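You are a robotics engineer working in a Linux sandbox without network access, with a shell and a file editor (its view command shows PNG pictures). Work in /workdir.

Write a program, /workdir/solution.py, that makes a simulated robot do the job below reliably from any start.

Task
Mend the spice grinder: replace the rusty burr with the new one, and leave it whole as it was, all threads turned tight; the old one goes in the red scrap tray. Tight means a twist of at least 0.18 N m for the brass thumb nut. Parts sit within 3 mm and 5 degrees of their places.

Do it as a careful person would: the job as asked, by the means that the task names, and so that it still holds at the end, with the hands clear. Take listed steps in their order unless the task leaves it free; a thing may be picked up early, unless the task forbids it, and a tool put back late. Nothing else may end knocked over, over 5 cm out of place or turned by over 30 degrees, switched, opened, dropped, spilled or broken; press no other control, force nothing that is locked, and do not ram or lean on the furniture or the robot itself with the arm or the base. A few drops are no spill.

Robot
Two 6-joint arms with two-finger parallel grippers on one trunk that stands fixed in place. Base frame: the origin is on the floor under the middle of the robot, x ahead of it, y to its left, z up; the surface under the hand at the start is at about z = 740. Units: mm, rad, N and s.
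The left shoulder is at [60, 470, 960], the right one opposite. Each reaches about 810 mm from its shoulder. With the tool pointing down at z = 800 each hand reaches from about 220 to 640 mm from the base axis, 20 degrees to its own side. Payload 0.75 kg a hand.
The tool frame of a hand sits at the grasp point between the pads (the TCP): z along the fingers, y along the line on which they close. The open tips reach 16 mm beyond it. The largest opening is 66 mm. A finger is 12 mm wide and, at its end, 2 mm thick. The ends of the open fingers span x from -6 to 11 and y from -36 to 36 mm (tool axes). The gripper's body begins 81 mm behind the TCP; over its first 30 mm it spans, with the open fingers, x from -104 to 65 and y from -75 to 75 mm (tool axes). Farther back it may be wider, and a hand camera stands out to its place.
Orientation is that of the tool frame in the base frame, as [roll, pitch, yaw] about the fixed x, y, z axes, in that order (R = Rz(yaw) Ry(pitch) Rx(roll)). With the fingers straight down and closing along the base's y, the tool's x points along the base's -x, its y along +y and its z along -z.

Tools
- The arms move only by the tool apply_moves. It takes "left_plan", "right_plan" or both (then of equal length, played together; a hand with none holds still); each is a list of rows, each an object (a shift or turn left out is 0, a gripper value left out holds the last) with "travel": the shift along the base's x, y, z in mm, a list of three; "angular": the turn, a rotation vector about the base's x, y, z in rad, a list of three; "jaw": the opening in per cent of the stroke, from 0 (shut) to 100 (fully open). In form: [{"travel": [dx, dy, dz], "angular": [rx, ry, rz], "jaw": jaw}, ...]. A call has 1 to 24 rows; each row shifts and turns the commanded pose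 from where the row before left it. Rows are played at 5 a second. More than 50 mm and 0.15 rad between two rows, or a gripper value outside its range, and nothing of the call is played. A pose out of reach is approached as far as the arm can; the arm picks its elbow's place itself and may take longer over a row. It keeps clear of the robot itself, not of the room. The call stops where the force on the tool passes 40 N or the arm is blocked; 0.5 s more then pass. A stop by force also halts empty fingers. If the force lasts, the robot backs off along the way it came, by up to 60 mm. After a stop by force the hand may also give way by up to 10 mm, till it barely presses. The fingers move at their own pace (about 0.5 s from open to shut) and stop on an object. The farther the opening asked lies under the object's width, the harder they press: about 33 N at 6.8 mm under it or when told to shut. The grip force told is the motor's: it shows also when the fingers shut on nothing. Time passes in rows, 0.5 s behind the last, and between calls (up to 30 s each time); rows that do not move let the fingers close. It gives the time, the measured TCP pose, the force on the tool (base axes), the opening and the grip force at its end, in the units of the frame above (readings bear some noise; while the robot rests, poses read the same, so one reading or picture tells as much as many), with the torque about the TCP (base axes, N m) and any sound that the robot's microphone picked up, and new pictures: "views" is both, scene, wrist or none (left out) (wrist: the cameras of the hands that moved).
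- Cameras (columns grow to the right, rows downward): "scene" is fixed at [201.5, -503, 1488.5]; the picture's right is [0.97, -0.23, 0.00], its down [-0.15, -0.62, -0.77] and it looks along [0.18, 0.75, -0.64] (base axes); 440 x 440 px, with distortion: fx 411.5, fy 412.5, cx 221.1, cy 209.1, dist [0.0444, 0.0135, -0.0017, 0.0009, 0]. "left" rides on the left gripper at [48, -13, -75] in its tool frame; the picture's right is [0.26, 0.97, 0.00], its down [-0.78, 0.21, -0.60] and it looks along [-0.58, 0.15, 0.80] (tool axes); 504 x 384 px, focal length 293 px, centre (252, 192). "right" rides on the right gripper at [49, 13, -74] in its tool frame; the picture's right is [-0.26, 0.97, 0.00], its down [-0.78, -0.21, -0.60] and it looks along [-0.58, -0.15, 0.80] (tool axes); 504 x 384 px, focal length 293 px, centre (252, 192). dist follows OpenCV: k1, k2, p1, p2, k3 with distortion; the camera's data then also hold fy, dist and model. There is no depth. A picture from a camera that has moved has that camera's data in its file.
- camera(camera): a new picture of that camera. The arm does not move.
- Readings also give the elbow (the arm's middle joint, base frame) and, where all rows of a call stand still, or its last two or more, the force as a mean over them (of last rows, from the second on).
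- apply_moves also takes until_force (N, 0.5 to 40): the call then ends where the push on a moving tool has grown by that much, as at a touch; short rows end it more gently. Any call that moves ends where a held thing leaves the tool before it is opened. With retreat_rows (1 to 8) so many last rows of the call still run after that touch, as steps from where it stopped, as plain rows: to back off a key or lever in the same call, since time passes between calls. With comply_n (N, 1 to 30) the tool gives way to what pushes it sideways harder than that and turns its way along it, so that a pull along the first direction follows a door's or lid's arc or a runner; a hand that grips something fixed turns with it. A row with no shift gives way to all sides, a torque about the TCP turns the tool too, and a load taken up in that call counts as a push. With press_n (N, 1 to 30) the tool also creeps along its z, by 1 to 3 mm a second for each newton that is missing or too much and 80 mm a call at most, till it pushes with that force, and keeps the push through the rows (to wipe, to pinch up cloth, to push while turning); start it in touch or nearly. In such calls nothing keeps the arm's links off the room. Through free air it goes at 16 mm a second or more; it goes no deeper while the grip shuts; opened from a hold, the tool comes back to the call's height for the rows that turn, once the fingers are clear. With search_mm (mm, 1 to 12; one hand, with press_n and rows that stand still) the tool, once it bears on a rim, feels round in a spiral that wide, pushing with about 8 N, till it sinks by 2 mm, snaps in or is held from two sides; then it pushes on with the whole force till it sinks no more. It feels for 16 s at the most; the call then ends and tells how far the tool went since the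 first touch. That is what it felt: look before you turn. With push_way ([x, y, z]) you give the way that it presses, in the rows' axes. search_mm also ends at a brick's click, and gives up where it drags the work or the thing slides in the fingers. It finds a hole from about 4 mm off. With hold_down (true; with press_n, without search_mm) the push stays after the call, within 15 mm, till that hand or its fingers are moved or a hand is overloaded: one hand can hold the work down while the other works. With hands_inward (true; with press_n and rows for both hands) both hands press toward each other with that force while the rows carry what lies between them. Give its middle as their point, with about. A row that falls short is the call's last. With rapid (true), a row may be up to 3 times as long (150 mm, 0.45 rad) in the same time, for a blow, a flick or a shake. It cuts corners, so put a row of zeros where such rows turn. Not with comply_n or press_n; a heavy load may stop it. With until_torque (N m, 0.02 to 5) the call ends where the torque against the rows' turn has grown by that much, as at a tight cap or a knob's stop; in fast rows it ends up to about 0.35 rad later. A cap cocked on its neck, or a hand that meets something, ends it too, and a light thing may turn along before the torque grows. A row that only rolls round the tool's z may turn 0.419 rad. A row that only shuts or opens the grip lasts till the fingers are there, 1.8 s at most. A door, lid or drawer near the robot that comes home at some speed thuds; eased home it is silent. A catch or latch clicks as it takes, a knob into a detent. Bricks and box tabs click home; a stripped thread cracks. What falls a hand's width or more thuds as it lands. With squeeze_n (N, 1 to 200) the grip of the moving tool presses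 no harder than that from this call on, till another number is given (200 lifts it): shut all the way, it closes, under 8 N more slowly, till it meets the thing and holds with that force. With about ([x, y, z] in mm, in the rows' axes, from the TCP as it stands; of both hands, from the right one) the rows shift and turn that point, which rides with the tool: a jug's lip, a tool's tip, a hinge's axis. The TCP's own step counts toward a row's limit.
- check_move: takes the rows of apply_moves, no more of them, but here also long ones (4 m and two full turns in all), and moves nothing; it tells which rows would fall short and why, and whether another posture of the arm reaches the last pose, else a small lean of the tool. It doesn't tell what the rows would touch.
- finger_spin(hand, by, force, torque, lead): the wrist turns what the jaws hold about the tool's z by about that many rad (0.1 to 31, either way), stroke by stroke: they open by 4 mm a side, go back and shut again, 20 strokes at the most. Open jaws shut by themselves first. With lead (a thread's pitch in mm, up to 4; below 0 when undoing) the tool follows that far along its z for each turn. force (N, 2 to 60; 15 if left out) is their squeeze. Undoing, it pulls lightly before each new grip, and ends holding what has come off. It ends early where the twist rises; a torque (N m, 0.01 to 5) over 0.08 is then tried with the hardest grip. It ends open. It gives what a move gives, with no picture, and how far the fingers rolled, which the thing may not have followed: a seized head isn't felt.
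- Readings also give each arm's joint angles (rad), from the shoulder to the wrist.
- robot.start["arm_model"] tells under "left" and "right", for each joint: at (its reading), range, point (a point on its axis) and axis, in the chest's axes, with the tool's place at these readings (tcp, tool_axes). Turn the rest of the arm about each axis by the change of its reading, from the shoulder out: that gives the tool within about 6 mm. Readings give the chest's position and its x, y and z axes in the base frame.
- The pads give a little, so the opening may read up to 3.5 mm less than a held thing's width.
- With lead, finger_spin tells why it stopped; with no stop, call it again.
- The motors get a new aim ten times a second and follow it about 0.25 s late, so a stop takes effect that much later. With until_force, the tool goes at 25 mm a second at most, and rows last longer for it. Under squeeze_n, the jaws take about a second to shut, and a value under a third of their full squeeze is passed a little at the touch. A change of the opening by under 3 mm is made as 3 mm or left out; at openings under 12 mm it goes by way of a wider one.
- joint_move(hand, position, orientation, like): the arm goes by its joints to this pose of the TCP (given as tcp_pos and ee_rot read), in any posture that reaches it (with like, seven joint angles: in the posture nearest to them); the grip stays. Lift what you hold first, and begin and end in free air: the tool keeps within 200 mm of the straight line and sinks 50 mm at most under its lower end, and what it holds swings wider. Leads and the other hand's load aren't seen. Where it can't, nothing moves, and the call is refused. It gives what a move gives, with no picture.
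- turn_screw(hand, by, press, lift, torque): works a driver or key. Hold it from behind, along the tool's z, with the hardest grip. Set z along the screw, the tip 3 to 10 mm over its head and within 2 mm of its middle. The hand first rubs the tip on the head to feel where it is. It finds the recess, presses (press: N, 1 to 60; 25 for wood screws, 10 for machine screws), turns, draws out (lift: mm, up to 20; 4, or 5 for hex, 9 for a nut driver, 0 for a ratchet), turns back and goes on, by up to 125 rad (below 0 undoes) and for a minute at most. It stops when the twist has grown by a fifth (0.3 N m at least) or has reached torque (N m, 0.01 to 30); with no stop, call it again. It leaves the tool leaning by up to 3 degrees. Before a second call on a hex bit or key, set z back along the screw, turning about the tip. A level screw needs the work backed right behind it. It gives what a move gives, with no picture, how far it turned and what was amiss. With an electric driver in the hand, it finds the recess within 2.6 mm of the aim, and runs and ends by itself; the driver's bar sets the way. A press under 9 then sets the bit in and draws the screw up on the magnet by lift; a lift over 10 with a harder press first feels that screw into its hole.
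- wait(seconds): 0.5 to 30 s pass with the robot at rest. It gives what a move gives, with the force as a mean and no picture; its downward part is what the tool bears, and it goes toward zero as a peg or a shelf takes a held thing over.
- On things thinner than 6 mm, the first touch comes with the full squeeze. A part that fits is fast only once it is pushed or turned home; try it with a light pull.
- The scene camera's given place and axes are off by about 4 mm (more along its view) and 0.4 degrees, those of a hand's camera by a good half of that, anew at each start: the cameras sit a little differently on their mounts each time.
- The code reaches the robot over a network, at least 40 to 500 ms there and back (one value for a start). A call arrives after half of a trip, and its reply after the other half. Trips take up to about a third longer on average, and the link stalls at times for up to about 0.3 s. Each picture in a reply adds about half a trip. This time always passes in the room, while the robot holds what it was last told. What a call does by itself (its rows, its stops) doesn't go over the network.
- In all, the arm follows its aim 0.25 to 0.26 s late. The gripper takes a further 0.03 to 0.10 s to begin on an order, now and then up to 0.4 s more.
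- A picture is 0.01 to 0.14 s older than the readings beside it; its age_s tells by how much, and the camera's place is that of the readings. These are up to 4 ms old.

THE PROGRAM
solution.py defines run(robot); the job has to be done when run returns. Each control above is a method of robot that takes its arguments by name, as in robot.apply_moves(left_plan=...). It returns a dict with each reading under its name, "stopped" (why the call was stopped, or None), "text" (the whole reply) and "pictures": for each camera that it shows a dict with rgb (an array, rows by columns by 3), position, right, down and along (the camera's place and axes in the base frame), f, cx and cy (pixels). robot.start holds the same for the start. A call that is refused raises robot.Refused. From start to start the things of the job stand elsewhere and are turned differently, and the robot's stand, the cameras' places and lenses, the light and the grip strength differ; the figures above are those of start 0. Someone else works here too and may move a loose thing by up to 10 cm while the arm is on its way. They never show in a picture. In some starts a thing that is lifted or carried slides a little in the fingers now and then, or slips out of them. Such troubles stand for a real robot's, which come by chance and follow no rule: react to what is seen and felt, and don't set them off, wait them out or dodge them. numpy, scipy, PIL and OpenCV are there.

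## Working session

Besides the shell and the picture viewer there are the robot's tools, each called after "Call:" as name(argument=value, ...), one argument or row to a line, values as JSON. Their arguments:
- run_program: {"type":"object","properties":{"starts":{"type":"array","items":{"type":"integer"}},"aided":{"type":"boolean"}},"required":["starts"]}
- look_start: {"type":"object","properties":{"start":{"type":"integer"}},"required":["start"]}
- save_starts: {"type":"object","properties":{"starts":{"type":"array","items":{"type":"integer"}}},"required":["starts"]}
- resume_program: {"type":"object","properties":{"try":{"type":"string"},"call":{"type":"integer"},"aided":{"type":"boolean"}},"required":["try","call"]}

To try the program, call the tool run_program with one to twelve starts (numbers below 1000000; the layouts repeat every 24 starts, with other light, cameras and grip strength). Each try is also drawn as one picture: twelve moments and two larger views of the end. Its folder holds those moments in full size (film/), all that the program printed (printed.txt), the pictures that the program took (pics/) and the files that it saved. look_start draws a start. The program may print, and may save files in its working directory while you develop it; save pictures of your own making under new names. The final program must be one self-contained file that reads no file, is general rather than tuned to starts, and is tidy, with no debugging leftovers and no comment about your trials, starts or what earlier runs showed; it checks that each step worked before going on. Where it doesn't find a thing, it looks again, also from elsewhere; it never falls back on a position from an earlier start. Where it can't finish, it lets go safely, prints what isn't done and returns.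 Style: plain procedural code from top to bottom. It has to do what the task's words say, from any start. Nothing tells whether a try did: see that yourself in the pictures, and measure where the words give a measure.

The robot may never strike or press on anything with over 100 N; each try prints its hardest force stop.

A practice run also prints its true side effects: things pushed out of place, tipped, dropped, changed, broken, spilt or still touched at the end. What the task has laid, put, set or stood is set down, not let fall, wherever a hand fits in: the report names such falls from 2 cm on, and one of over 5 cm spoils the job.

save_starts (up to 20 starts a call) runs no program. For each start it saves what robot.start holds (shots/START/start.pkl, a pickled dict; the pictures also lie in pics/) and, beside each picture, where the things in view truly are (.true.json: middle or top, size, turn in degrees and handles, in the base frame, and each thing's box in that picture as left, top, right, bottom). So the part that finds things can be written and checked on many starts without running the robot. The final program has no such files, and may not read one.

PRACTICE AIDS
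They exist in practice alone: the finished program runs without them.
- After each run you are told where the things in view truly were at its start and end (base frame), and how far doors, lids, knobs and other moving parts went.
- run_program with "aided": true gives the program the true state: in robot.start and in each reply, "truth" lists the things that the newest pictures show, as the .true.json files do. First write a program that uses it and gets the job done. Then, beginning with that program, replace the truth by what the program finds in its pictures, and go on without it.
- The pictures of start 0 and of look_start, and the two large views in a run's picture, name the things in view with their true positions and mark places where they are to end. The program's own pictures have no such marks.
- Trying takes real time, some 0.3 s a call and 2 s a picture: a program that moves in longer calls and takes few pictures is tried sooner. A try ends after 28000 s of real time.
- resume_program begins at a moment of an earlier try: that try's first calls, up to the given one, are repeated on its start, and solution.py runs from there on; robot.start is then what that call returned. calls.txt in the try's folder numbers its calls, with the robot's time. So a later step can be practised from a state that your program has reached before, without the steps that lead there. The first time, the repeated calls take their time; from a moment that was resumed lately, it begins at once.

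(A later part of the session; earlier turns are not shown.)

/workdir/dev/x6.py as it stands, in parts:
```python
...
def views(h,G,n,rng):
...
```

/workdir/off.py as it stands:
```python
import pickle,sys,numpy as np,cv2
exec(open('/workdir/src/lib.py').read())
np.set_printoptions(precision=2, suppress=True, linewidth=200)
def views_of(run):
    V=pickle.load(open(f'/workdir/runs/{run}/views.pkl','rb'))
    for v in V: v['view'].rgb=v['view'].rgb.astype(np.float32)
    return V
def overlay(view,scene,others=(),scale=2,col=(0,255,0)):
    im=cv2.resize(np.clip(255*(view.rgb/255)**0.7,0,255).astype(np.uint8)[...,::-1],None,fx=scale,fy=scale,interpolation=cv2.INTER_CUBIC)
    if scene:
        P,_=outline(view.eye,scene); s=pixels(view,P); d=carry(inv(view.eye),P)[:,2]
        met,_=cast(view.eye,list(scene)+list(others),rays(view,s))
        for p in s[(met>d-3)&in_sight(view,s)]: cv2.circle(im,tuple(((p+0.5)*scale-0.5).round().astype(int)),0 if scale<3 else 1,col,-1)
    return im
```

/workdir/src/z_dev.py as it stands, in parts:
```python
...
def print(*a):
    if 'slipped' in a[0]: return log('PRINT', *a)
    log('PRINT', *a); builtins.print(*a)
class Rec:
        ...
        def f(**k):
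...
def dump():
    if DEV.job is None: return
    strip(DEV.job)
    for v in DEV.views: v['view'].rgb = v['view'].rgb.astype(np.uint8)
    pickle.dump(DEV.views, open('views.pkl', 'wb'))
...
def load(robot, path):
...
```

Call:
run_program(
  starts=[12,13,14,15,16,17,18,19,20,21,22,23],
  aided=true,
)

```text
start 12: the program ran to its end; ended at 1255 s after 934 calls; force stops 0; side effects: none; picture: runs/023_start12/film.png
truly, at the start (base frame, mm): spice grinder base middle [448.0, 149.0, 838.0], turned -90.0 degrees; new burr middle [401.0, 10.0, 758.0], turned -31.0 degrees; copper hopper middle [448.0, 149.0, 876.0], turned -90.0 degrees; grinder crank middle [448.0, 105.0, 933.0], turned -90.0 degrees; brass thumb nut middle [448.0, 149.0, 934.0], turned -90.0 degrees; rusty burr middle [448.0, 149.0, 858.0], turned -90.0 degrees; scrap top [470.0, -120.0, 744.0], turned -90.0 degrees; red scrap tray middle [470.0, -120.0, 755.0], turned -90.0 degrees
truly, at the end (base frame, mm): spice grinder base middle [447.0, 149.0, 838.0], turned -90.0 degrees; new burr middle [401.0, 10.0, 758.0], turned -31.0 degrees; copper hopper middle [462.0, 403.0, 776.0], turned -152.0 degrees; grinder crank middle [442.0, 392.0, 788.0], turned 37.0 degrees; brass thumb nut middle [430.0, 131.0, 865.0], turned 141.0 degrees; rusty burr middle [448.0, 149.0, 858.0], turned -90.0 degrees
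DEAD 246 the thumb nut was not found [-15.2  -8.7 125. ] 77
found 316 crank table [748.3  34.4 752.8] 85 [463.0, 166.0, 929.0] 0
found 386 hopper table [461.8 397.5 776. ] 0 [462.0, 403.0, 776.0] 0
the fingers did not get round the rusty burr; trying again
the fingers did not get round the rusty burr; trying again
the fingers did not get round the rusty burr; trying again
the fingers did not get round the rusty burr; trying again
the fingers did not get round the rusty burr; trying again
the fingers did not get round the rusty burr; trying again
the fingers did not get round the rusty burr; trying again
the fingers did not get round the rusty burr; trying again
the fingers did not get round the rusty burr; trying again
the fingers did not get round the rusty burr; trying again
the fingers did not get round the rusty burr; trying again
the fingers did not get round the rusty burr; trying again
DEAD 933 the rusty burr could not be brought to the tray [  3.    5.3 118.1] 0

start 13: the program ran to its end; ended at 1284 s after 820 calls; force stops 0; side effects: none; picture: runs/023_start13/film.png
truly, at the start (base frame, mm): spice grinder base middle [389.0, 151.0, 838.0], turned -20.0 degrees; new burr middle [571.0, -124.0, 758.0], turned 47.0 degrees; copper hopper middle [389.0, 151.0, 876.0], turned -20.0 degrees; grinder crank middle [430.0, 136.0, 933.0], turned -20.0 degrees; brass thumb nut middle [389.0, 151.0, 934.0], turned -20.0 degrees; rusty burr middle [389.0, 151.0, 858.0], turned -20.0 degrees; scrap top [470.0, -270.0, 744.0], turned -90.0 degrees; red scrap tray middle [470.0, -270.0, 755.0], turned -90.0 degrees
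truly, at the end (base frame, mm): spice grinder base middle [386.0, 150.0, 838.0], turned -23.0 degrees; copper hopper middle [386.0, 151.0, 876.0], turned -22.0 degrees; grinder crank middle [381.0, 271.0, 761.0], turned 24.0 degrees; brass thumb nut middle [505.0, 173.0, 753.0], turned 138.0 degrees; rusty burr middle [386.0, 150.0, 858.0], turned -23.0 degrees; scrap top [470.0, -270.0, 744.0], turned -90.0 degrees; red scrap tray middle [470.0, -270.0, 755.0], turned -90.0 degrees
found 220 thumb nut table [608.2  71.6 753.4] 90 [505.0, 173.0, 753.0] 90
found 253 crank table [380.6 276.1 761. ] 0 [381.0, 271.0, 761.0] 0
the fingers did not get round the hopper; trying again
the fingers did not get round the hopper; trying again
the fingers did not get round the hopper; trying again
the fingers did not get round the hopper; trying again
the fingers did not get round the hopper; trying again
the fingers did not get round the hopper; trying again
the fingers did not get round the hopper; trying again
the fingers did not get round the hopper; trying again
the fingers did not get round the hopper; trying again
the fingers did not get round the hopper; trying again
the fingers did not get round the hopper; trying again
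the fingers did not get round the hopper; trying again
DEAD 819 the hopper could not be brought to the table [ -2.2  -4.8 135.9] 0

start 14: the program ran to its end; ended at 699 s after 441 calls; force stops 0; side effects: sg worn was dropped, not set down; sg nut was dropped, not set down; sg crank was dropped, not set down; sg hopper was dropped, not set down; picture: runs/023_start14/film.png
truly, at the start (base frame, mm): spice grinder base middle [473.0, 247.0, 838.0], turned -97.0 degrees; new burr middle [382.0, 25.0, 758.0], turned 74.0 degrees; copper hopper middle [473.0, 247.0, 876.0], turned -97.0 degrees; grinder crank middle [467.0, 203.0, 933.0], turned -97.0 degrees; brass thumb nut middle [473.0, 247.0, 934.0], turned -97.0 degrees; rusty burr middle [473.0, 247.0, 858.0], turned -97.0 degrees; scrap top [470.0, -220.0, 744.0], turned -90.0 degrees
truly, at the end (base frame, mm): 
found 147 thumb nut grinder [474.6 245.3 941.4] 0 [473.0, 247.0, 940.0] 0
found 172 thumb nut grinder [474.1 245.6 941.7] 0 [473.0, 247.0, 940.0] 0
found 201 thumb nut grinder [473.3 245.9 941.8] 0 [471.0, 247.0, 940.0] 0
found 224 thumb nut grinder [473.1 246.4 941.7] 0 [471.0, 247.0, 940.0] 0
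found 258 thumb nut table [474.5 338.9 750.5] 0 [473.0, 340.0, 750.0] 0
found 291 crank table [533.   -4.9 752.8] 85 [532.0, -2.0, 753.0] 82
DEAD 396 the hopper was not found [300.4 266.3  35.5] 180
found 428 rusty burr table [346.9 -16.9 754.3] 106 [471.0, 247.0, 858.0] 0
DEAD 439 the rusty burr is out of reach [ -1.1   0.5 117.6] 0

start 15: the program ran to its end; ended at 871 s after 534 calls; force stops 0; side effects: sg crank was dropped, not set down; sg nut was dropped, not set down; sg worn was dropped, not set down; sg hopper was dropped, not set down; picture: runs/023_start15/film.png
truly, at the start (base frame, mm): spice grinder base middle [420.0, 157.0, 838.0], turned -137.0 degrees; new burr middle [319.0, 20.0, 758.0], turned -77.0 degrees; copper hopper middle [420.0, 157.0, 876.0], turned -137.0 degrees; grinder crank middle [387.0, 127.0, 933.0], turned -137.0 degrees; brass thumb nut middle [420.0, 157.0, 934.0], turned -137.0 degrees; rusty burr middle [420.0, 157.0, 858.0], turned -137.0 degrees; scrap top [520.0, -120.0, 744.0], turned -90.0 degrees; red scrap tray middle [520.0, -120.0, 755.0], turned -90.0 degrees
truly, at the end (base frame, mm): spice grinder base middle [420.0, 157.0, 838.0], turned -137.0 degrees; new burr middle [317.0, 21.0, 758.0], turned -77.0 degrees; copper hopper middle [308.0, 330.0, 784.0], turned -143.0 degrees; grinder crank middle [542.0, 407.0, 753.0], turned 149.0 degrees; brass thumb nut middle [405.0, 211.0, 853.0], turned 112.0 degrees; rusty burr middle [517.0, -119.0, 762.0], turned -60.0 degrees; scrap top [520.0, -120.0, 744.0], turned -90.0 degrees; red scrap tray middle [520.0, -120.0, 755.0], turned -90.0 degrees
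DEAD 266 the thumb nut was not found [ -2.   20.  123.7] 180
found 301 crank table [540.6 410.5 752.8] 85 [542.0, 407.0, 753.0] 82
DEAD 410 the hopper was not found [-113.8  170.2   43.1] 70
found 445 rusty burr table [290.1 -74.  754.3] 106 [287.0, -75.0, 754.0] 106
found 476 rusty burr table [ 385.6 -302.5  758. ] 0 [382.0, -304.0, 758.0] 0
found 530 new burr table [320.5  20.4 758. ] 180 [317.0, 21.0, 758.0] 0
EXC 533 Refused('it found no way there; nothing moved')

start 16: the program ran to its end; ended at 1197 s after 688 calls; force stops 0; side effects: sg nut was dropped, not set down; sg crank was dropped, not set down; sg hopper was dropped, not set down; sg worn was dropped, not set down; picture: runs/023_start16/film.png
truly, at the start (base frame, mm): spice grinder base middle [511.0, 160.0, 838.0], turned -108.0 degrees; new burr middle [506.0, 14.0, 758.0], turned 44.0 degrees; copper hopper middle [511.0, 160.0, 876.0], turned -108.0 degrees; grinder crank middle [498.0, 119.0, 933.0], turned -108.0 degrees; brass thumb nut middle [511.0, 160.0, 934.0], turned -108.0 degrees; rusty burr middle [511.0, 160.0, 858.0], turned -108.0 degrees; scrap top [403.0, -195.0, 744.0], turned -15.0 degrees; red scrap tray middle [403.0, -195.0, 755.0], turned -15.0 degrees
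truly, at the end (base frame, mm): spice grinder base middle [511.0, 160.0, 838.0], turned -108.0 degrees; new burr middle [506.0, 14.0, 758.0], turned 44.0 degrees; copper hopper middle [401.0, 184.0, 783.0], turned -37.0 degrees; grinder crank middle [490.0, 371.0, 753.0], turned -99.0 degrees; brass thumb nut middle [586.0, 471.0, 753.0], turned -33.0 degrees; rusty burr middle [401.0, -198.0, 762.0], turned 75.0 degrees; scrap top [403.0, -195.0, 744.0], turned -15.0 degrees
found 272 thumb nut table [573.7 458.  753.4] 90 [586.0, 471.0, 753.0] 90
DEAD 410 the crank was not found [-37.  210.7  12.6] 82
DEAD 566 the hopper was not found [-107.4   20.7   42.9] 70
found 599 rusty burr table [328.2 -70.3 754.3] 106 [329.0, -71.0, 754.0] 106
found 635 rusty burr table [374.   -7.3 758. ] 0 [375.0, -8.0, 758.0] 0
DEAD 687 the new burr is out of reach [  -2.1 -148.4   18. ] 0

start 17: the program ran to its end; ended at 985 s after 701 calls; force stops 0; side effects: sg hopper was dropped, not set down; sg crank was dropped, not set down; sg worn was dropped, not set down; picture: runs/023_start17/film.png
truly, at the start (base frame, mm): spice grinder base middle [484.0, 281.0, 838.0], turned -18.0 degrees; new burr middle [420.0, -74.0, 758.0], turned 92.0 degrees; copper hopper middle [484.0, 281.0, 876.0], turned -18.0 degrees; grinder crank middle [526.0, 267.0, 933.0], turned -18.0 degrees; brass thumb nut middle [484.0, 281.0, 934.0], turned -18.0 degrees; rusty burr middle [484.0, 281.0, 858.0], turned -18.0 degrees; scrap top [411.0, 69.0, 744.0], turned -103.0 degrees
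truly, at the end (base frame, mm): spice grinder base middle [484.0, 281.0, 838.0], turned -18.0 degrees; new burr middle [422.0, -79.0, 758.0], turned 96.0 degrees; copper hopper middle [430.0, 427.0, 776.0], turned 46.0 degrees; rusty burr middle [411.0, 68.0, 762.0], turned -44.0 degrees; scrap top [411.0, 69.0, 744.0], turned -103.0 degrees
found 156 thumb nut grinder [485.1 274.7 941. ] 0 [484.0, 281.0, 940.0] 0
found 180 thumb nut grinder [484.7 274.7 942.3] 0 [484.0, 281.0, 940.0] 0
found 288 crank table [207.8 -50.8 752.8] 85 [600.0, 338.0, 753.0] 82
found 318 hopper table [431.9 421.1 776. ] 0 [430.0, 427.0, 776.0] 0
found 348 rusty burr table [523.3  77.4 758.1] 0 [525.0, 83.0, 758.0] 0
the fingers missed the new burr; trying again
the fingers missed the new burr; trying again
the fingers missed the new burr; trying again
the fingers did not get round the new burr; trying again
the fingers missed the new burr; trying again
the fingers missed the new burr; trying again
the fingers missed the new burr; trying again
the fingers missed the new burr; trying again
the fingers missed the new burr; trying again
the fingers missed the new burr; trying again
the fingers missed the new burr; trying again
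the fingers did not get round the new burr; trying again
DEAD 700 the new burr could not be brought to the grinder [ -62.6 -354.5   18.1] 0

start 18: the program ran to its end; ended at 1241 s after 788 calls; force stops 0; side effects: sg hopper on the floor; sg worn was dropped, not set down; sg crank was dropped, not set down; sg nut was dropped, not set down; sg hopper was dropped, not set down; picture: runs/023_start18/film.png
truly, at the start (base frame, mm): spice grinder base middle [434.0, 86.0, 838.0], turned -122.0 degrees; new burr middle [536.0, -54.0, 758.0], turned 108.0 degrees; copper hopper middle [434.0, 86.0, 876.0], turned -122.0 degrees; grinder crank middle [411.0, 49.0, 933.0], turned -122.0 degrees; brass thumb nut middle [434.0, 86.0, 934.0], turned -122.0 degrees; rusty burr middle [434.0, 86.0, 858.0], turned -122.0 degrees; scrap top [520.0, -220.0, 744.0], turned -90.0 degrees; red scrap tray middle [520.0, -220.0, 755.0], turned -90.0 degrees
truly, at the end (base frame, mm): spice grinder base middle [434.0, 86.0, 838.0], turned -121.0 degrees; new burr middle [540.0, -52.0, 758.0], turned 110.0 degrees; grinder crank middle [408.0, 422.0, 753.0], turned -27.0 degrees; brass thumb nut middle [440.0, 193.0, 750.0], turned -16.0 degrees; rusty burr middle [513.0, -223.0, 762.0], turned 60.0 degrees
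found 251 thumb nut table [366.4 130.7 753.4] 90 [440.0, 193.0, 750.0] 0
found 285 crank table [395.3 413.3 761. ] 0 [408.0, 422.0, 753.0] 82
DEAD 386 the hopper was not found [-125.1  692.8 -694.8] 70
found 421 rusty burr table [356.7 -21.4 758. ] 180 [356.0, -27.0, 758.0] 180
found 478 rusty burr table [ 381.3 -104.1  754.3] 106 [380.0, -110.0, 754.0] 106
found 527 rusty burr table [ 404.4 -401.   758.1] 0 [400.0, -407.0, 758.0] 0
the fingers missed the new burr; trying again
the fingers missed the new burr; trying again
the fingers missed the new burr; trying again
the fingers missed the new burr; trying again
the fingers missed the new burr; trying again
the fingers missed the new burr; trying again
the fingers missed the new burr; trying again
the fingers missed the new burr; trying again
the fingers missed the new burr; trying again
the fingers missed the new burr; trying again
the fingers missed the new burr; trying again
the fingers missed the new burr; trying again
DEAD 787 the new burr could not be brought to the grinder [ 108.1 -147.    19.3] 0

start 19: the program ran to its end; ended at 1529 s after 1099 calls; force stops 0; side effects: sg worn was dropped, not set down; picture: runs/023_start19/film.png
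truly, at the start (base frame, mm): spice grinder base middle [538.0, 287.0, 838.0], turned -124.0 degrees; new burr middle [481.0, 137.0, 758.0], turned -91.0 degrees; copper hopper middle [538.0, 287.0, 876.0], turned -124.0 degrees; grinder crank middle [514.0, 251.0, 933.0], turned -124.0 degrees; brass thumb nut middle [538.0, 287.0, 934.0], turned -124.0 degrees; rusty burr middle [538.0, 287.0, 858.0], turned -124.0 degrees; scrap top [506.0, -1.0, 744.0], turned 7.0 degrees
truly, at the end (base frame, mm): spice grinder base middle [538.0, 287.0, 838.0], turned -124.0 degrees; new burr middle [508.0, 135.0, 758.0], turned -99.0 degrees; copper hopper middle [365.0, 226.0, 776.0], turned 73.0 degrees; grinder crank middle [544.0, 560.0, 753.0], turned -162.0 degrees; brass thumb nut middle [495.0, 294.0, 854.0], turned -13.0 degrees; rusty burr middle [439.0, 131.0, 754.0], turned -79.0 degrees; scrap top [506.0, -1.0, 744.0], turned 7.0 degrees
DEAD 263 the thumb nut was not found [-15.8  -4.2 129. ] 108
found 330 crank table [541.  559.7 752.8] 85 [544.0, 560.0, 753.0] 82
DEAD 458 the hopper was not found [-176.6  -61.5   35.3] 179
found 489 rusty burr table [433.  128.9 754.3] 106 [539.0, 287.0, 858.0] 0
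the fingers did not get round the rusty burr; trying again
the fingers did not get round the rusty burr; trying again
the fingers did not get round the rusty burr; trying again
the fingers did not get round the rusty burr; trying again
the fingers did not get round the rusty burr; trying again
the fingers did not get round the rusty burr; trying again
the fingers did not get round the rusty burr; trying again
the fingers did not get round the rusty burr; trying again
the fingers did not get round the rusty burr; trying again
the fingers did not get round the rusty burr; trying again
the fingers did not get round the rusty burr; trying again
DEAD 1098 the rusty burr could not be brought to the tray [ -94.4 -154.6   13.9] 106

start 20: the program ran to its end; ended at 879 s after 435 calls; force stops 0; side effects: sg worn was dropped, not set down; sg hopper was dropped, not set down; sg crank was dropped, not set down; sg nut was dropped, not set down; picture: runs/023_start20/film.png
truly, at the start (base frame, mm): spice grinder base middle [396.0, 62.0, 838.0], turned -142.0 degrees; new burr middle [537.0, -82.0, 758.0], turned -112.0 degrees; copper hopper middle [396.0, 62.0, 876.0], turned -142.0 degrees; grinder crank middle [362.0, 35.0, 933.0], turned -142.0 degrees; brass thumb nut middle [396.0, 62.0, 934.0], turned -142.0 degrees; rusty burr middle [396.0, 62.0, 858.0], turned -142.0 degrees; scrap top [463.0, -229.0, 744.0], turned 98.0 degrees; red scrap tray middle [463.0, -229.0, 755.0], turned 98.0 degrees
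truly, at the end (base frame, mm): spice grinder base middle [396.0, 62.0, 838.0], turned -142.0 degrees; new burr middle [537.0, -82.0, 758.0], turned -112.0 degrees; copper hopper middle [674.0, 352.0, 776.0], turned -143.0 degrees; grinder crank middle [518.0, 305.0, 753.0], turned -170.0 degrees; brass thumb nut middle [409.0, 130.0, 850.0], turned 9.0 degrees; rusty burr middle [348.0, -34.0, 754.0], turned -171.0 degrees; scrap top [463.0, -229.0, 744.0], turned 98.0 degrees
solution.py:104: RuntimeWarning: invalid value encountered in arccos
  return np.arccos(min(1.0, pose[2, 2]))
found 243 thumb nut table [683.4 250.8 753.4] 90 [409.0, 130.0, 850.0] 0
found 277 crank table [522.5 301.6 761. ] 0 [518.0, 305.0, 753.0] 82
DEAD 399 the hopper was not found [272.8 281.9  35.4] 180
found 434 rusty burr table [354.4 -27.  754.3] 106 [348.0, -34.0, 754.0] 106
DEAD 434 the rusty burr is out of reach [ -53.3 -104.7   13.2] 106

start 21: the program ran to its end; ended at 3038 s after 1686 calls; force stops 0; side effects: sg nut was dropped, not set down; sg worn was dropped, not set down; sg crank was dropped, not set down; sg burr was dropped, not set down; sg hopper was dropped, not set down; picture: runs/023_start21/film.png
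truly, at the start (base frame, mm): spice grinder base middle [474.0, 194.0, 838.0], turned -155.0 degrees; new burr middle [489.0, 39.0, 758.0], turned -77.0 degrees; copper hopper middle [474.0, 194.0, 876.0], turned -155.0 degrees; grinder crank middle [434.0, 176.0, 933.0], turned -155.0 degrees; brass thumb nut middle [474.0, 194.0, 934.0], turned -155.0 degrees; rusty burr middle [474.0, 194.0, 858.0], turned -155.0 degrees; scrap top [544.0, -92.0, 744.0], turned 25.0 degrees; red scrap tray middle [544.0, -92.0, 755.0], turned 25.0 degrees
truly, at the end (base frame, mm): spice grinder base middle [474.0, 194.0, 838.0], turned -155.0 degrees; new burr middle [474.0, 195.0, 858.0], turned 118.0 degrees; copper hopper middle [480.0, 406.0, 776.0], turned -99.0 degrees; rusty burr middle [389.0, -154.0, 754.0], turned -138.0 degrees
DEAD 269 the thumb nut was not found [ 28.9  -1.4 125. ] 75
found 372 crank table [340.5 501.2 752.8] 85 [345.0, 500.0, 753.0] 82
DEAD 487 the hopper was not found [ 12.2 212.7  35.2] 0
found 523 rusty burr table [397.  -81.3 754.3] 106 [405.0, -80.0, 754.0] 106
found 557 rusty burr table [ 382.7 -157.3  754.3] 106 [391.0, -156.0, 754.0] 106
found 610 rusty burr table [ 383.  -157.6  754.3] 106 [391.0, -157.0, 754.0] 106
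found 648 rusty burr table [ 380.8 -153.7  754.3] 106 [389.0, -153.0, 754.0] 106
found 687 rusty burr table [ 382.6 -157.9  754.3] 106 [391.0, -157.0, 754.0] 106
found 724 rusty burr table [ 384.1 -153.9  754.3] 106 [392.0, -153.0, 754.0] 106
found 773 rusty burr table [ 381.4 -153.5  754.3] 106 [390.0, -152.0, 754.0] 106
found 812 rusty burr table [ 381.9 -155.6  754.3] 106 [390.0, -155.0, 754.0] 106
found 850 rusty burr table [ 381.6 -156.   754.3] 106 [390.0, -155.0, 754.0] 106
found 888 rusty burr table [ 382.  -154.8  754.3] 106 [391.0, -154.0, 754.0] 106
found 924 rusty burr table [ 379.5 -156.4  754.3] 106 [388.0, -155.0, 754.0] 106
DEAD 949 the rusty burr could not be brought to the tray [ -77.2 -346.8   14.2] 106
the fingers did not get round the new burr; trying again
the fingers did not get round the new burr; trying again
the fingers did not get round the new burr; trying again
the fingers did not get round the new burr; trying again
found 1531 new burr table [465.5  81.9 758. ] 0 [475.0, 83.0, 758.0] 0
DEAD 1685 the hopper was not found [ 14.1 212.3  35.8] 0

start 22: the program ran to its end; ended at 588 s after 347 calls; force stops 0; side effects: sg worn was dropped, not set down; sg nut was dropped, not set down; sg hopper was dropped, not set down; sg crank was dropped, not set down; picture: runs/023_start22/film.png
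truly, at the start (base frame, mm): spice grinder base middle [431.0, 102.0, 838.0], turned -139.0 degrees; new burr middle [471.0, -51.0, 758.0], turned -178.0 degrees; copper hopper middle [431.0, 102.0, 876.0], turned -139.0 degrees; grinder crank middle [398.0, 73.0, 933.0], turned -139.0 degrees; brass thumb nut middle [431.0, 102.0, 934.0], turned -139.0 degrees; rusty burr middle [431.0, 102.0, 858.0], turned -139.0 degrees; scrap top [570.0, -170.0, 744.0], turned -90.0 degrees
truly, at the end (base frame, mm): spice grinder base middle [431.0, 102.0, 838.0], turned -139.0 degrees; new burr middle [471.0, -51.0, 758.0], turned -178.0 degrees; copper hopper middle [450.0, 282.0, 776.0], turned -115.0 degrees; grinder crank middle [520.0, 341.0, 753.0], turned -156.0 degrees; brass thumb nut middle [444.0, 166.0, 853.0], turned -25.0 degrees; rusty burr middle [350.0, -3.0, 754.0], turned -162.0 degrees; scrap top [570.0, -170.0, 744.0], turned -90.0 degrees
found 207 thumb nut table [714.2 330.4 750.5] 0 [435.0, 124.0, 865.0] 76
found 239 crank table [523.9 339.4 752.8] 85 [520.0, 341.0, 753.0] 82
found 301 hopper table [453.1 281.  776. ] 0 [450.0, 282.0, 776.0] 0
found 346 rusty burr table [352.5  -5.2 754.3] 106 [350.0, -3.0, 754.0] 106
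DEAD 346 the rusty burr is out of reach [ -83.7 -103.7   14.8] 106

start 23: the program ran to its end; ended at 732 s after 425 calls; force stops 0; side effects: sg worn was dropped, not set down; picture: runs/023_start23/film.png
truly, at the start (base frame, mm): spice grinder base middle [486.0, 252.0, 838.0], turned -90.0 degrees; new burr middle [377.0, 128.0, 758.0], turned -81.0 degrees; copper hopper middle [486.0, 252.0, 876.0], turned -90.0 degrees; grinder crank middle [486.0, 209.0, 933.0], turned -90.0 degrees; brass thumb nut middle [486.0, 252.0, 934.0], turned -90.0 degrees; rusty burr middle [486.0, 252.0, 858.0], turned -90.0 degrees; scrap top [336.0, -3.0, 744.0], turned -130.0 degrees; red scrap tray middle [336.0, -3.0, 755.0], turned -130.0 degrees
truly, at the end (base frame, mm): 
found 202 thumb nut table [357.6 -76.3 753.4] 90 [478.0, 272.0, 866.0] 44
found 236 crank table [395.3 474.1 752.8] 85 [385.0, 478.0, 753.0] 82
DEAD 357 the hopper was not found [240.7 430.9  35.9] 176
found 406 rusty burr table [641.4 377.1 758. ] 180 [485.0, 251.0, 858.0] 0
DEAD 424 the rusty burr is out of reach [ -7.9   3.8 118.4] 0
```

```bash
cd /workdir; grep -c "left the tool; the commanded" runs/023_*/log.txt | tr '\n' ' '; grep -h "left the tool; the commanded" -B1 -A3 runs/023_*/log.txt | cut -c1-150 | head -30; cat > extract2.py <<'EOF'
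exec(open('/workdir/off.py').read())
import glob,os
out=[]
for d in sorted(glob.glob(f'/workdir/runs/{sys.argv[1]}_*')):
    V=pickle.load(open(d+'/views.pkl','rb')); run=os.path.basename(d); seen={}
    for v in V:
        small=[f for f in v['fits'] if f['name']!=['grinder'] and f['name']!=['scrap tray']]
        if not small or v['things'][small[0]['name'][0]][1] in('grinder','tray'): continue
        n=small[0]['name'][0]; key=(n,tuple((v['things'][n][0][:2,3]//25).astype(int)))
        seen[key]=seen.get(key,0)+1
        if seen[key]>3: continue
        v['run']=run; v['view'].arm=None; v['name']=n; v['fits']=None
        out.append(v)
    del V
pickle.dump(out,open(f'/workdir/dev/lies_{sys.argv[1]}.pkl','wb')); print(len(out))
EOF
python3 extract2.py 023
```

```text
runs/023_start12/log.txt:0 runs/023_start13/log.txt:0 runs/023_start14/log.txt:4 runs/023_start15/log.txt:1 runs/023_start16/log.txt:0 runs/023_start17/log.txt:2 runs/023_start18/log.txt:0 runs/023_start19/log.txt:0 runs/023_start20/log.txt:0 runs/023_start21/log.txt:0 runs/023_start22/log.txt:0 runs/023_start23/log.txt:0  140  253.8 l draw_off/take [473.7 245.6 957.9] q5 2.59 w 25.5 F [-0.6  0.1 -2.2] M [ 2 -2  1] sl [ -3 -32 -20  -1   1  -3] rel [ -0.7  -1.4 198.4] [ 
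   STOP 141 stopped in row 4 (left hand): the held thing left the tool; the commanded pose is now the measured one
PRINT the thumb nut slipped out of the fingers; trying again
 142  256.7 l set_jaw/back_off [476.1 246.2 977.1] q5 2.59 w 40.0 F [ 0.9 -0.2  0.4] M [4 3 0] sl [ -3 -30 -22  -1   6  -3] 
 143  257.7 l back_off/deliver [473.9 247.4 994.1] q5 2.59 w 40.0 F [ 0.7  0.4 -0.4] M [ 0 -2  0] sl [ -4 -41 -37  -1   6  -3] 
--
 166  287.4 l set_jaw/close_on [474.8 245.1 950.7] q5 -2.59 w 27.0 F [-2.1  1.9 -0.1] M [ 3  5 -1] sl [  3 -12 -12   0  -4  -1] 
   STOP 167 stopped in row 6 (left hand): the held thing left the tool; the commanded pose is now the measured one
PRINT the thumb nut slipped out of the fingers; trying again
 168  290.7 l set_jaw/back_off [490.9 276.5 954.8] q5 -0.40 w 39.3 F [ 2.3  3.5 -0.3] M [ 0 -2  2] sl [ 34 -14  -5  16 -10  -2] 
 169  292.1 l back_off/deliver [481.7 262.9 993.8] q5 -0.41 w 40.0 F [ 0.6 -0.2 -0.3] M [-2 -2 -2] sl [  6 -21 -30   0   0  -5] 
--
 194  322.7 l unscrew/take [475.  244.6 956.9] q5 2.61 w 25.5 F [ 0.2  0.2 -1.6] M [-4  2 -2] sl [ -5 -30 -16   2   1  -1] rel [  0.4   0.4 196.1] [ -
   STOP 195 stopped in row 4 (left hand): the held thing left the tool; the commanded pose is now the measured one
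PRINT the thumb nut slipped out of the fingers; trying again
 196  325.6 l set_jaw/back_off [474.3 245.6 977.8] q5 2.61 w 40.0 F [ 1.3  0.  -0.7] M [ 5 -2  0] sl [ -5 -28 -17   1   6   0] 
 197  326.6 l back_off/deliver [472.1 247.1 994.6] q5 2.61 w 40.0 F [-0.2 -0.1 -1. ] M [ 2 -4  0] sl [ -4 -40 -30   0   2   0] 
--
 218  354.2 l set_jaw/close_on [475.2 245.  952.4] q5 -2.60 w 26.5 F [-2.  -0.2  1.2] M [ 4  3 -9] sl [ -4 -12 -16  -1   2   2] 
   STOP 219 stopped in row 4 (left hand): the held thing left the tool; the commanded pose is now the measured one
PRINT the thumb nut slipped out of the fingers; trying again
 220  357.2 l set_jaw/back_off [484.5 260.9 954.8] q5 -1.21 w 40.0 F [0.1 0.  0.2] M [ 2 -4  2] sl [ -1 -13 -14   5  -2   4] 
 221  358.6 l back_off/deliver [482.  260.2 994.7] q5 -1.21 w 40.0 F [-0.2  0.4 -0.6] M [-7  0  0] sl [ -2 -26 -28   0  -3   2] 
--
   STOP 170 the held thing left the tool (practice drop)
   TEXT 170 stopped in row 10 (left hand): the held thing left the tool; the commanded pose is now the measured one
PRINT the thumb nut slipped out of the fingers; trying again
 171  293.7 l set_jaw/back_off [434.8 215.  998.7] q5 1.83 w 40.0 F [-0.5  0.   1. ] M [ 2  4 -2] sl [  3 -36 -17  -3   3 -11] 
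== lost thumb nut: call 171 t 293.7 real 399 cpu 39
--
226
```

```bash
cd /workdir; ls; ls src; wc -l src/*.py; cat src/build.sh; cat src/a_geo.py src/b_parts.py
```

```text
__pycache__
crop.py
dev
extract.py
extract2.py
final.py
inhand.py
lg.sh
mont.py
off.py
ov.py
ov0.py
pics
resid.py
runs
scale.py
shots
solution.py
src
src_v1
src_v2
start0
tbl.py
a_geo.py
b_parts.py
build.sh
c_arm.py
d_see.py
e_plan.py
f_find.py
g_hand.py
h_shaft.py
i_job.py
lib.py
x1.py
x2.py
x3.py
x4.py
x5.py
xdrop.py
xfull.py
z_dev.py
   226 src/a_geo.py
   116 src/b_parts.py
   200 src/c_arm.py
   163 src/d_see.py
    89 src/e_plan.py
   315 src/f_find.py
   195 src/g_hand.py
   171 src/h_shaft.py
    66 src/i_job.py
  1541 src/lib.py
     3 src/x1.py
    11 src/x2.py
    24 src/x3.py
    27 src/x4.py
    22 src/x5.py
    25 src/xdrop.py
     4 src/xfull.py
   106 src/z_dev.py
  3304 total
#!/bin/bash
cd /workdir/src; cat [a-y]_*.py > lib.py; if [ -n "$1" ]; then cat lib.py z_dev.py "$@" > ../solution.py; else cp lib.py ../solution.py; fi; python3 -m pyflakes ../solution.py 2>/dev/null; python3 -m py_compile ../solution.py
"""Mend the spice grinder: take it apart, swap the burr and build it up again.

Things are found by matching solid models of them to the hand cameras' pictures. The grinder
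also serves as the gauge that tells how far each arm's joints lie from their readings.
Poses are 4 x 4 matrices in the base frame; units are mm, rad and N.
"""
from itertools import product
from types import SimpleNamespace

import cv2
import numpy as np
from scipy.ndimage import gaussian_filter1d
from scipy.spatial import ConvexHull
from scipy.spatial.transform import Rotation

TABLE = 740.0           # height of the table top
WRIST = 200.0           # the wrist's centre lies this far behind the TCP
REACH = 597.0           # and is kept within this distance of the shoulder
STROKE = 66.0           # widest opening of the fingers
PAD = (2.5, 0, 7.5)     # the point of the tool at which the pads best hold a part
STUD_TOP = 196.0        # heights on the grinder: the end of the threaded stud,
SHOULDER = 182.0        # the end of the square shaft below it,
NUT_FREE = 190.3        # and where the nut's thread lets go
PITCH = 1.0             # of that thread
TRAY_FLOOR = 4.0        # height of the scrap tray's floor
SWING = 5.2             # how far the wrist turns the nut in one stroke
TWIST = 0.32            # N m read on the nut when it is tight, the wrist's friction included
PITCHES = np.linspace(-0.63, 0.87, 11)                      # of the tool, over a lying part
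JOINTS = [0, 1, 3, 4, 5, 6]                                 # the readings that are real joints
FRICTION = np.array([6, 11, 10.5, 8, 1.5, 5.5]) * 1e-3      # how far each joint trails its aim
GRID = np.stack(np.meshgrid(np.arange(100, 860, 5.0), np.arange(-800, 800, 5.0), [TABLE],
                            indexing="ij"), -1)[:, :, 0]    # the spots of the table that are mapped


class Trouble(Exception):
    """A step did not work out, but may if it is tried again; the text says what is amiss."""


class DeadEnd(Exception):
    """A step cannot be done."""


# ---------------------------------------------------------------- poses and fitting

inv = np.linalg.inv
norm = np.linalg.norm


def frame(place=(0, 0, 0), turn=(0, 0, 0)):
    pose = np.eye(4)
    pose[:3, :3] = cv2.Rodrigues(np.array(turn, float))[0]
    pose[:3, 3] = place
    return pose


def upright(place, yaw):
    return frame(place, (0, 0, yaw))


QUARTERS = [upright((0, 0, 0), quarter * np.pi / 2) for quarter in range(4)]


def pointing_down(place, yaw, pitch=0.0):
    """A tool pose whose fingers point down, swung by pitch toward the bearing yaw."""
    return upright(place, yaw) @ frame(turn=(0, np.pi - pitch, 0))


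def raised(pose, height):
    return frame((0, 0, height)) @ pose


def drawn_back(pose, length):
    return pose @ frame((0, 0, -length))


def turned_about(point, turn):
    return frame(point, turn) @ frame(-np.asarray(point))


def carry(pose, points):
    return np.asarray(points, float) @ pose[:3, :3].T + pose[:3, 3]


def gap(start, goal):
    """The shift and the turn, in base axes, that lead from one pose to another."""
    turn = Rotation.from_matrix(goal[:3, :3] @ start[:3, :3].T).as_rotvec()
    return np.r_[goal[:3, 3] - start[:3, 3], turn]


def apart(one, other):
    return norm(one[:3, 3] - other[:3, 3])


def shifted(pose, step):
    """The pose that such a shift and turn lead to."""
    return frame(step[:3]) @ turned_about(pose[:3, 3], step[3:]) @ pose


def yaw_of(pose):
    return np.arctan2(pose[1, 0], pose[0, 0])


def tilt_of(pose):
    return np.arccos(min(1.0, pose[2, 2]))


def angle_about(axis, start, goal):
    return np.arctan2(axis @ np.cross(start, goal), start @ goal - (start @ axis) * (goal @ axis))


def refine(misses, values, spread, scale, weight):
    """Robust least squares; the values are expected within their spread of zero."""
    for _ in range(4):
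        miss = misses(values)
        slope = np.array([misses(values + step) - miss for step in np.diag(spread * 1e-3)]) * 1e3
        weighted = slope * weight / (1 + (miss / scale) ** 2)
        values = values - spread * np.linalg.solve(weighted @ slope.T + np.eye(len(values)),
                                                   weighted @ miss + values / spread)
    return values


# ---------------------------------------------------------------- solid models

PALETTE = {
    "table": (185, 165, 90), "iron": (35, 35, 40), "brass": (170, 130, 30),
    "copper": (120, 45, 15), "rim": (190, 135, 85), "bowl": (60, 14, 6), "knob": (100, 55, 35),
    "steel": (165, 168, 175), "mirror": (160, 148, 95), "rust": (105, 48, 28),
    "red": (140, 20, 20), "black": (10, 10, 12),
}
COLOURS = np.array(list(PALETTE.values()), np.float32)


def lathe(paint, profile, at=(0, 0)):
    """A surface turned about an upright axis, from (radius, height) pairs."""
    return SimpleNamespace(paint=list(PALETTE).index(paint), faces=None,
                           profile=np.array(profile, float), centre=np.array([*at, 0.0]))


def block(paint, corners):
    """A convex solid with eight corners, listed as by itertools.product."""
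    corners = np.array(corners, float)
    faces = np.unique(ConvexHull(corners).equations.round(7), axis=0)
    return SimpleNamespace(paint=list(PALETTE).index(paint), faces=faces, corners=corners)


def box(paint, xs, ys, zs):
    return block(paint, list(product(xs, ys, zs)))


def pillar(paint, half, low, high):
    return box(paint, (-half, half), (-half, half), (low, high))


def first_hit(solid, origin, rays):
    """How far along each ray the solid is met; infinite where it is missed."""
    if solid.faces is not None:
        along = rays @ solid.faces[:, :3].T
        depth = -(solid.faces[:, :3] @ origin + solid.faces[:, 3]) / along
        enter = np.where(along < 0, depth, -np.inf).max(1)
        leave = np.where(along >= 0, depth, np.inf).min(1)
        return np.where((0 < enter) & (enter < leave), enter, np.inf)
    (x, y, z), (dx, dy, dz) = origin - solid.centre, rays.T
    best = np.full(len(rays), np.inf)
    for (r0, z0), (r1, z1) in zip(solid.profile, solid.profile[1:]):
        if z0 == z1:
            depth = (z0 - z) / dz
            radius = np.hypot(x + depth * dx, y + depth * dy)
            hits = [(depth, (radius - r0) * (radius - r1) <= 0)]
        else:
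            flare = (r1 - r0) / (z1 - z0)
            radius = r0 + flare * (z - z0)
            a = dx * dx + dy * dy - (flare * dz) ** 2
            b = x * dx + y * dy - radius * flare * dz
            root = np.sqrt(b * b - a * (x * x + y * y - radius * radius))
            hits = [(depth, (z + depth * dz - z0) * (z + depth * dz - z1) <= 0)
                    for depth in ((-b - root) / a, (-b + root) / a)]
        for depth, inside in hits:
            best = np.where(inside & (0 < depth) & (depth < best), depth, best)
    return best


def cast(eye, scene, rays):
    """Depth and paint met by rays from a camera; the scene is a list of (solids, pose)."""
    depth, paint = np.full(len(rays), np.inf), np.zeros(len(rays), int)
    for solids, pose in scene:
        local = inv(pose) @ eye
        turned = rays @ local[:3, :3].T
        for solid in solids:
            with np.errstate(all="ignore"):
                hit = first_hit(solid, local[:3, 3], turned)
            paint[hit < depth] = solid.paint
            depth = np.minimum(depth, hit)
    return depth, paint


def outline(eye, scene):
    """Points on all edges and silhouettes of a scene, each with a neighbour along its line."""
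    steps = (np.arange(32)[:, None] + 0.5) / 32
    angles = np.arange(96) * np.pi / 48
    pairs = []
    for solids, pose in scene:
        for solid in solids:
            if solid.faces is not None:
                lines = [solid.corners[[a, a + b]] for a in range(8) for b in (1, 2, 4)
                         if not a & b]
            else:
                lines = []
                x, y, z = carry(inv(pose), eye[:3, 3]) - solid.centre
                for (r0, z0), (r1, z1) in zip(solid.profile, solid.profile[1:]):
                    if z0 != z1:
                        ratio = (r0 + (r1 - r0) / (z1 - z0) * (z - z0)) / max(np.hypot(x, y), 1e-6)
                        sides = np.arctan2(y, x) + np.arccos(np.clip(ratio, -1, 1)) * np.r_[-1, 1]
                        lines += list(np.stack([ring(r0, z0, sides), ring(r1, z1, sides)], 1)
                                      + solid.centre)
                pairs += [carry(pose, solid.centre + [ring(r, h, angles), ring(r, h, angles + 0.01)])
                          for r, h in solid.profile if r > 0]
            pairs += [carry(pose, [a + steps * (b - a), a + (steps + 0.01) * (b - a)])
                      for a, b in lines]
    return np.concatenate(pairs, 1)


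def ring(radius, height, angles):
    return np.column_stack([radius * np.cos(angles), radius * np.sin(angles),
                            np.full(len(angles), height)])


# ---------------------------------------------------------------- the things of the job

def thing(name, solids, low, high, tint, folds, sure, **more):
    """A thing whose origin is the middle of its foot.

    Low and high bound it, it looks the same in so many folds of a turn, and it counts as seen
    where the share sure of its edges is found in a picture.
    """
    hull = outline(frame((1, 1, 1e4)), [(solids, np.eye(4))])[0]
    item = SimpleNamespace(name=name, solids=solids, low=np.array(low, float), hull=hull,
                           high=np.array(high, float), tint=tint, folds=folds, sure=sure,
                           pose=None, place="table", lies=[], **more)
    item.lie = SimpleNamespace(pose=np.eye(4), folds=folds)
    return item


def resting(item, turn):
    """The turned pose in which a thing just touches level zero."""
    return raised(turn, -carry(turn, item.hull)[:, 2].min())


def add_lie(part, tilt, spin, handle, width, yaws=(0, 180), pad=PAD):
    """A way in which a part can lie, with the point, the width and the yaws of its grip."""
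    pose = resting(part, frame(turn=(0, np.radians(tilt), 0)) @ upright((0, 0, 0), np.radians(spin)))
    part.lies.append(SimpleNamespace(pose=pose, folds=1 if tilt % 180 else part.folds, pad=pad,
                                     handle=handle, width=width, yaws=np.radians(yaws)))
    part.lie = part.lies[0]


def make_burr(name, body, top, tint):
    burr = thing(name, [
        lathe(body, [(0, 0), (19.2, 0), (19.2, 3), (11.5, 18), (8.9, 18), (8.9, 36)]),
        lathe(top, [(8.9, 36), (0, 36)]), pillar("black", 4.5, -0.05, 36.05),
    ], (-19, -19, 0), (19, 19, 36), tint, 4, 0.55, seat=100, bore=0)
    add_lie(burr, 0, 0, (0, 0, 28), 18, range(0, 360, 15))
    add_lie(burr, 106, 0, (0, 0, 29), 18)
    add_lie(burr, 180, 0, (0, 0, 3), 35, range(0, 360, 30))
    return burr


def make_things():
    """Each part has the heights of its seat on the shaft and of the mouth of its bore."""
    screws = [lathe("brass", [(3.1, 100), (3.1, 100.8), (0, 102)], at)
              for at in product((-50.3, 50.3), repeat=2)]
    base = thing("grinder", screws + [
        pillar("iron", 70, 0, 14), pillar("iron", 57, 14, 91), pillar("iron", 61.5, 91, 100),
        lathe("iron", [(29.5, 100), (29.5, 110)]),
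        lathe("steel", [(29.5, 110), (28, 111.3), (22.8, 111.3), (22.8, 108)]),
        pillar("iron", 4, 100, SHOULDER - 0.5), pillar("steel", 4, SHOULDER - 0.5, SHOULDER),
        lathe("steel", [(3, SHOULDER), (3, STUD_TOP), (0, STUD_TOP)]),
    ], (-70, -70, 0), (70, 70, 100), "copper", 1, 0.3)
    hopper = thing("hopper", [
        lathe("iron", [(34, 0), (34, 12), (31, 12)]),
        lathe("copper", [(33, 12), (43.4, 32), (52.9, 51), (52.9, 67.3)]),
        lathe("rim", [(52.9, 67.3), (50.1, 67.3)]),
        lathe("bowl", [(50.1, 67.3), (50.1, 51), (40.6, 32), (30, 12), (30, 0)]),
        box("iron", (-6, 6), (-49, 49), (65, 67.5)),
        lathe("iron", [(11, 57), (11, 72), (0, 72)]),
    ], (-53, -53, 0), (53, 53, 72), "copper", 2, 0.35, seat=100, bore=57)
    add_lie(hopper, 0, 0, (0, 0, 66), 20, (90, 270))
    crank = thing("crank", [
        lathe("iron", [(0, 0), (11, 0), (11, 12), (0, 12)]),
        box("iron", (0, 85), (-5.7, 5.7), (6.5, 10)),
        lathe("iron", [(0, 6), (8.8, 6), (8.8, 11.5), (0, 11.5)], (85, 0)),
        lathe("knob", [(6.3, 11.5), (9.7, 22), (13, 29), (13, 35), (12.2, 39), (8, 42), (0, 43)],
              (85, 0)),
    ], (-12, -13, 0), (98, 13, 42), "iron", 1, 0.5, seat=172, bore=0)
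    add_lie(crank, 0, 0, (0, 0, 11.3), 22)
    for spin in (-90, 90):
        add_lie(crank, 85, spin, (85, 0, 32), 25)
    nut = thing("thumb nut", [
        lathe("knob", [(13.4, 0), (13.4, 14)]),
        lathe("brass", [(13.4, 14), (11, 15.5), (9, 18.5), (5, 20.5), (0, 21)]),
        lathe("brass", [(13.4, 0), (3.3, 0)]), lathe("black", [(3.3, 0), (0, 0)]),
    ], (-14, -14, 0), (14, 14, 21), "brass", 24, 0.38, seat=184, bore=0)
    add_lie(nut, 0, 0, (0, 0, 11.8), 26, range(0, 360, 30), (0, 0, 7.5))
    add_lie(nut, 90, 0, (0, 0, 8), 26)
    add_lie(nut, 180, 0, (0, 0, 7), 26, range(0, 360, 30))
    walls = [box("red", (x, x + 2), (-49, 49), (0, 30)) for x in (-64, 62)]
    walls += [box("red", (-64, 64), (y, y + 2), (0, 30)) for y in (-49, 47)]
    tray = thing("scrap tray", walls + [box("red", (-64, 64), (-49, 49), (0, TRAY_FLOOR))],
                 (-65, -50, 0), (65, 50, 30), "red", 2, 0.38)
    old = make_burr("rusty burr", "rust", "rust", "copper")
    new = make_burr("new burr", "mirror", "steel", "steel")
    for part in (old, hopper, crank, nut):
        part.place = "grinder"
    return SimpleNamespace(base=base, hopper=hopper, crank=crank, nut=nut, tray=tray,
                           old=old, new=new, things=[base, old, new, hopper, crank, nut, tray],
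                           main=None, bare=np.zeros(GRID.shape[:2], np.uint8),
                           room=np.full(GRID.shape[:2], 200.0))


def grinder(job):
    """The base and the parts that are on it."""
    return [job.base] + [part for part in job.things if part.place == "grinder"]


def scene_of(things):
    return [(item.solids, item.pose) for item in things if item.pose is not None]


def moved(scene, motion):
    return [(solids, motion @ pose) for solids, pose in scene]


def finger_corners(width, side, sections):
    """Corners of a finger between cross-sections (z, x range, y range outside the pad)."""
    return [(x, side * (width / 2 + y), z) for z, xs, ys in sections for y in ys for x in xs]


FINGER_TIP = (16.4, (-1.5, 8.4), (0.1, 1.8))
FINGER = (FINGER_TIP, (-45, (-22.8, 21), (5.8, 27.9)))
FINGER_COVERS = ((FINGER_TIP, (-62, (-28.7, 24.5), (7, 35))),
                 ((-24, (0, 24), (0, 32)), (-40, (0, 30), (0, 36)), (-58, (-20, 30), (4, 36))))
```

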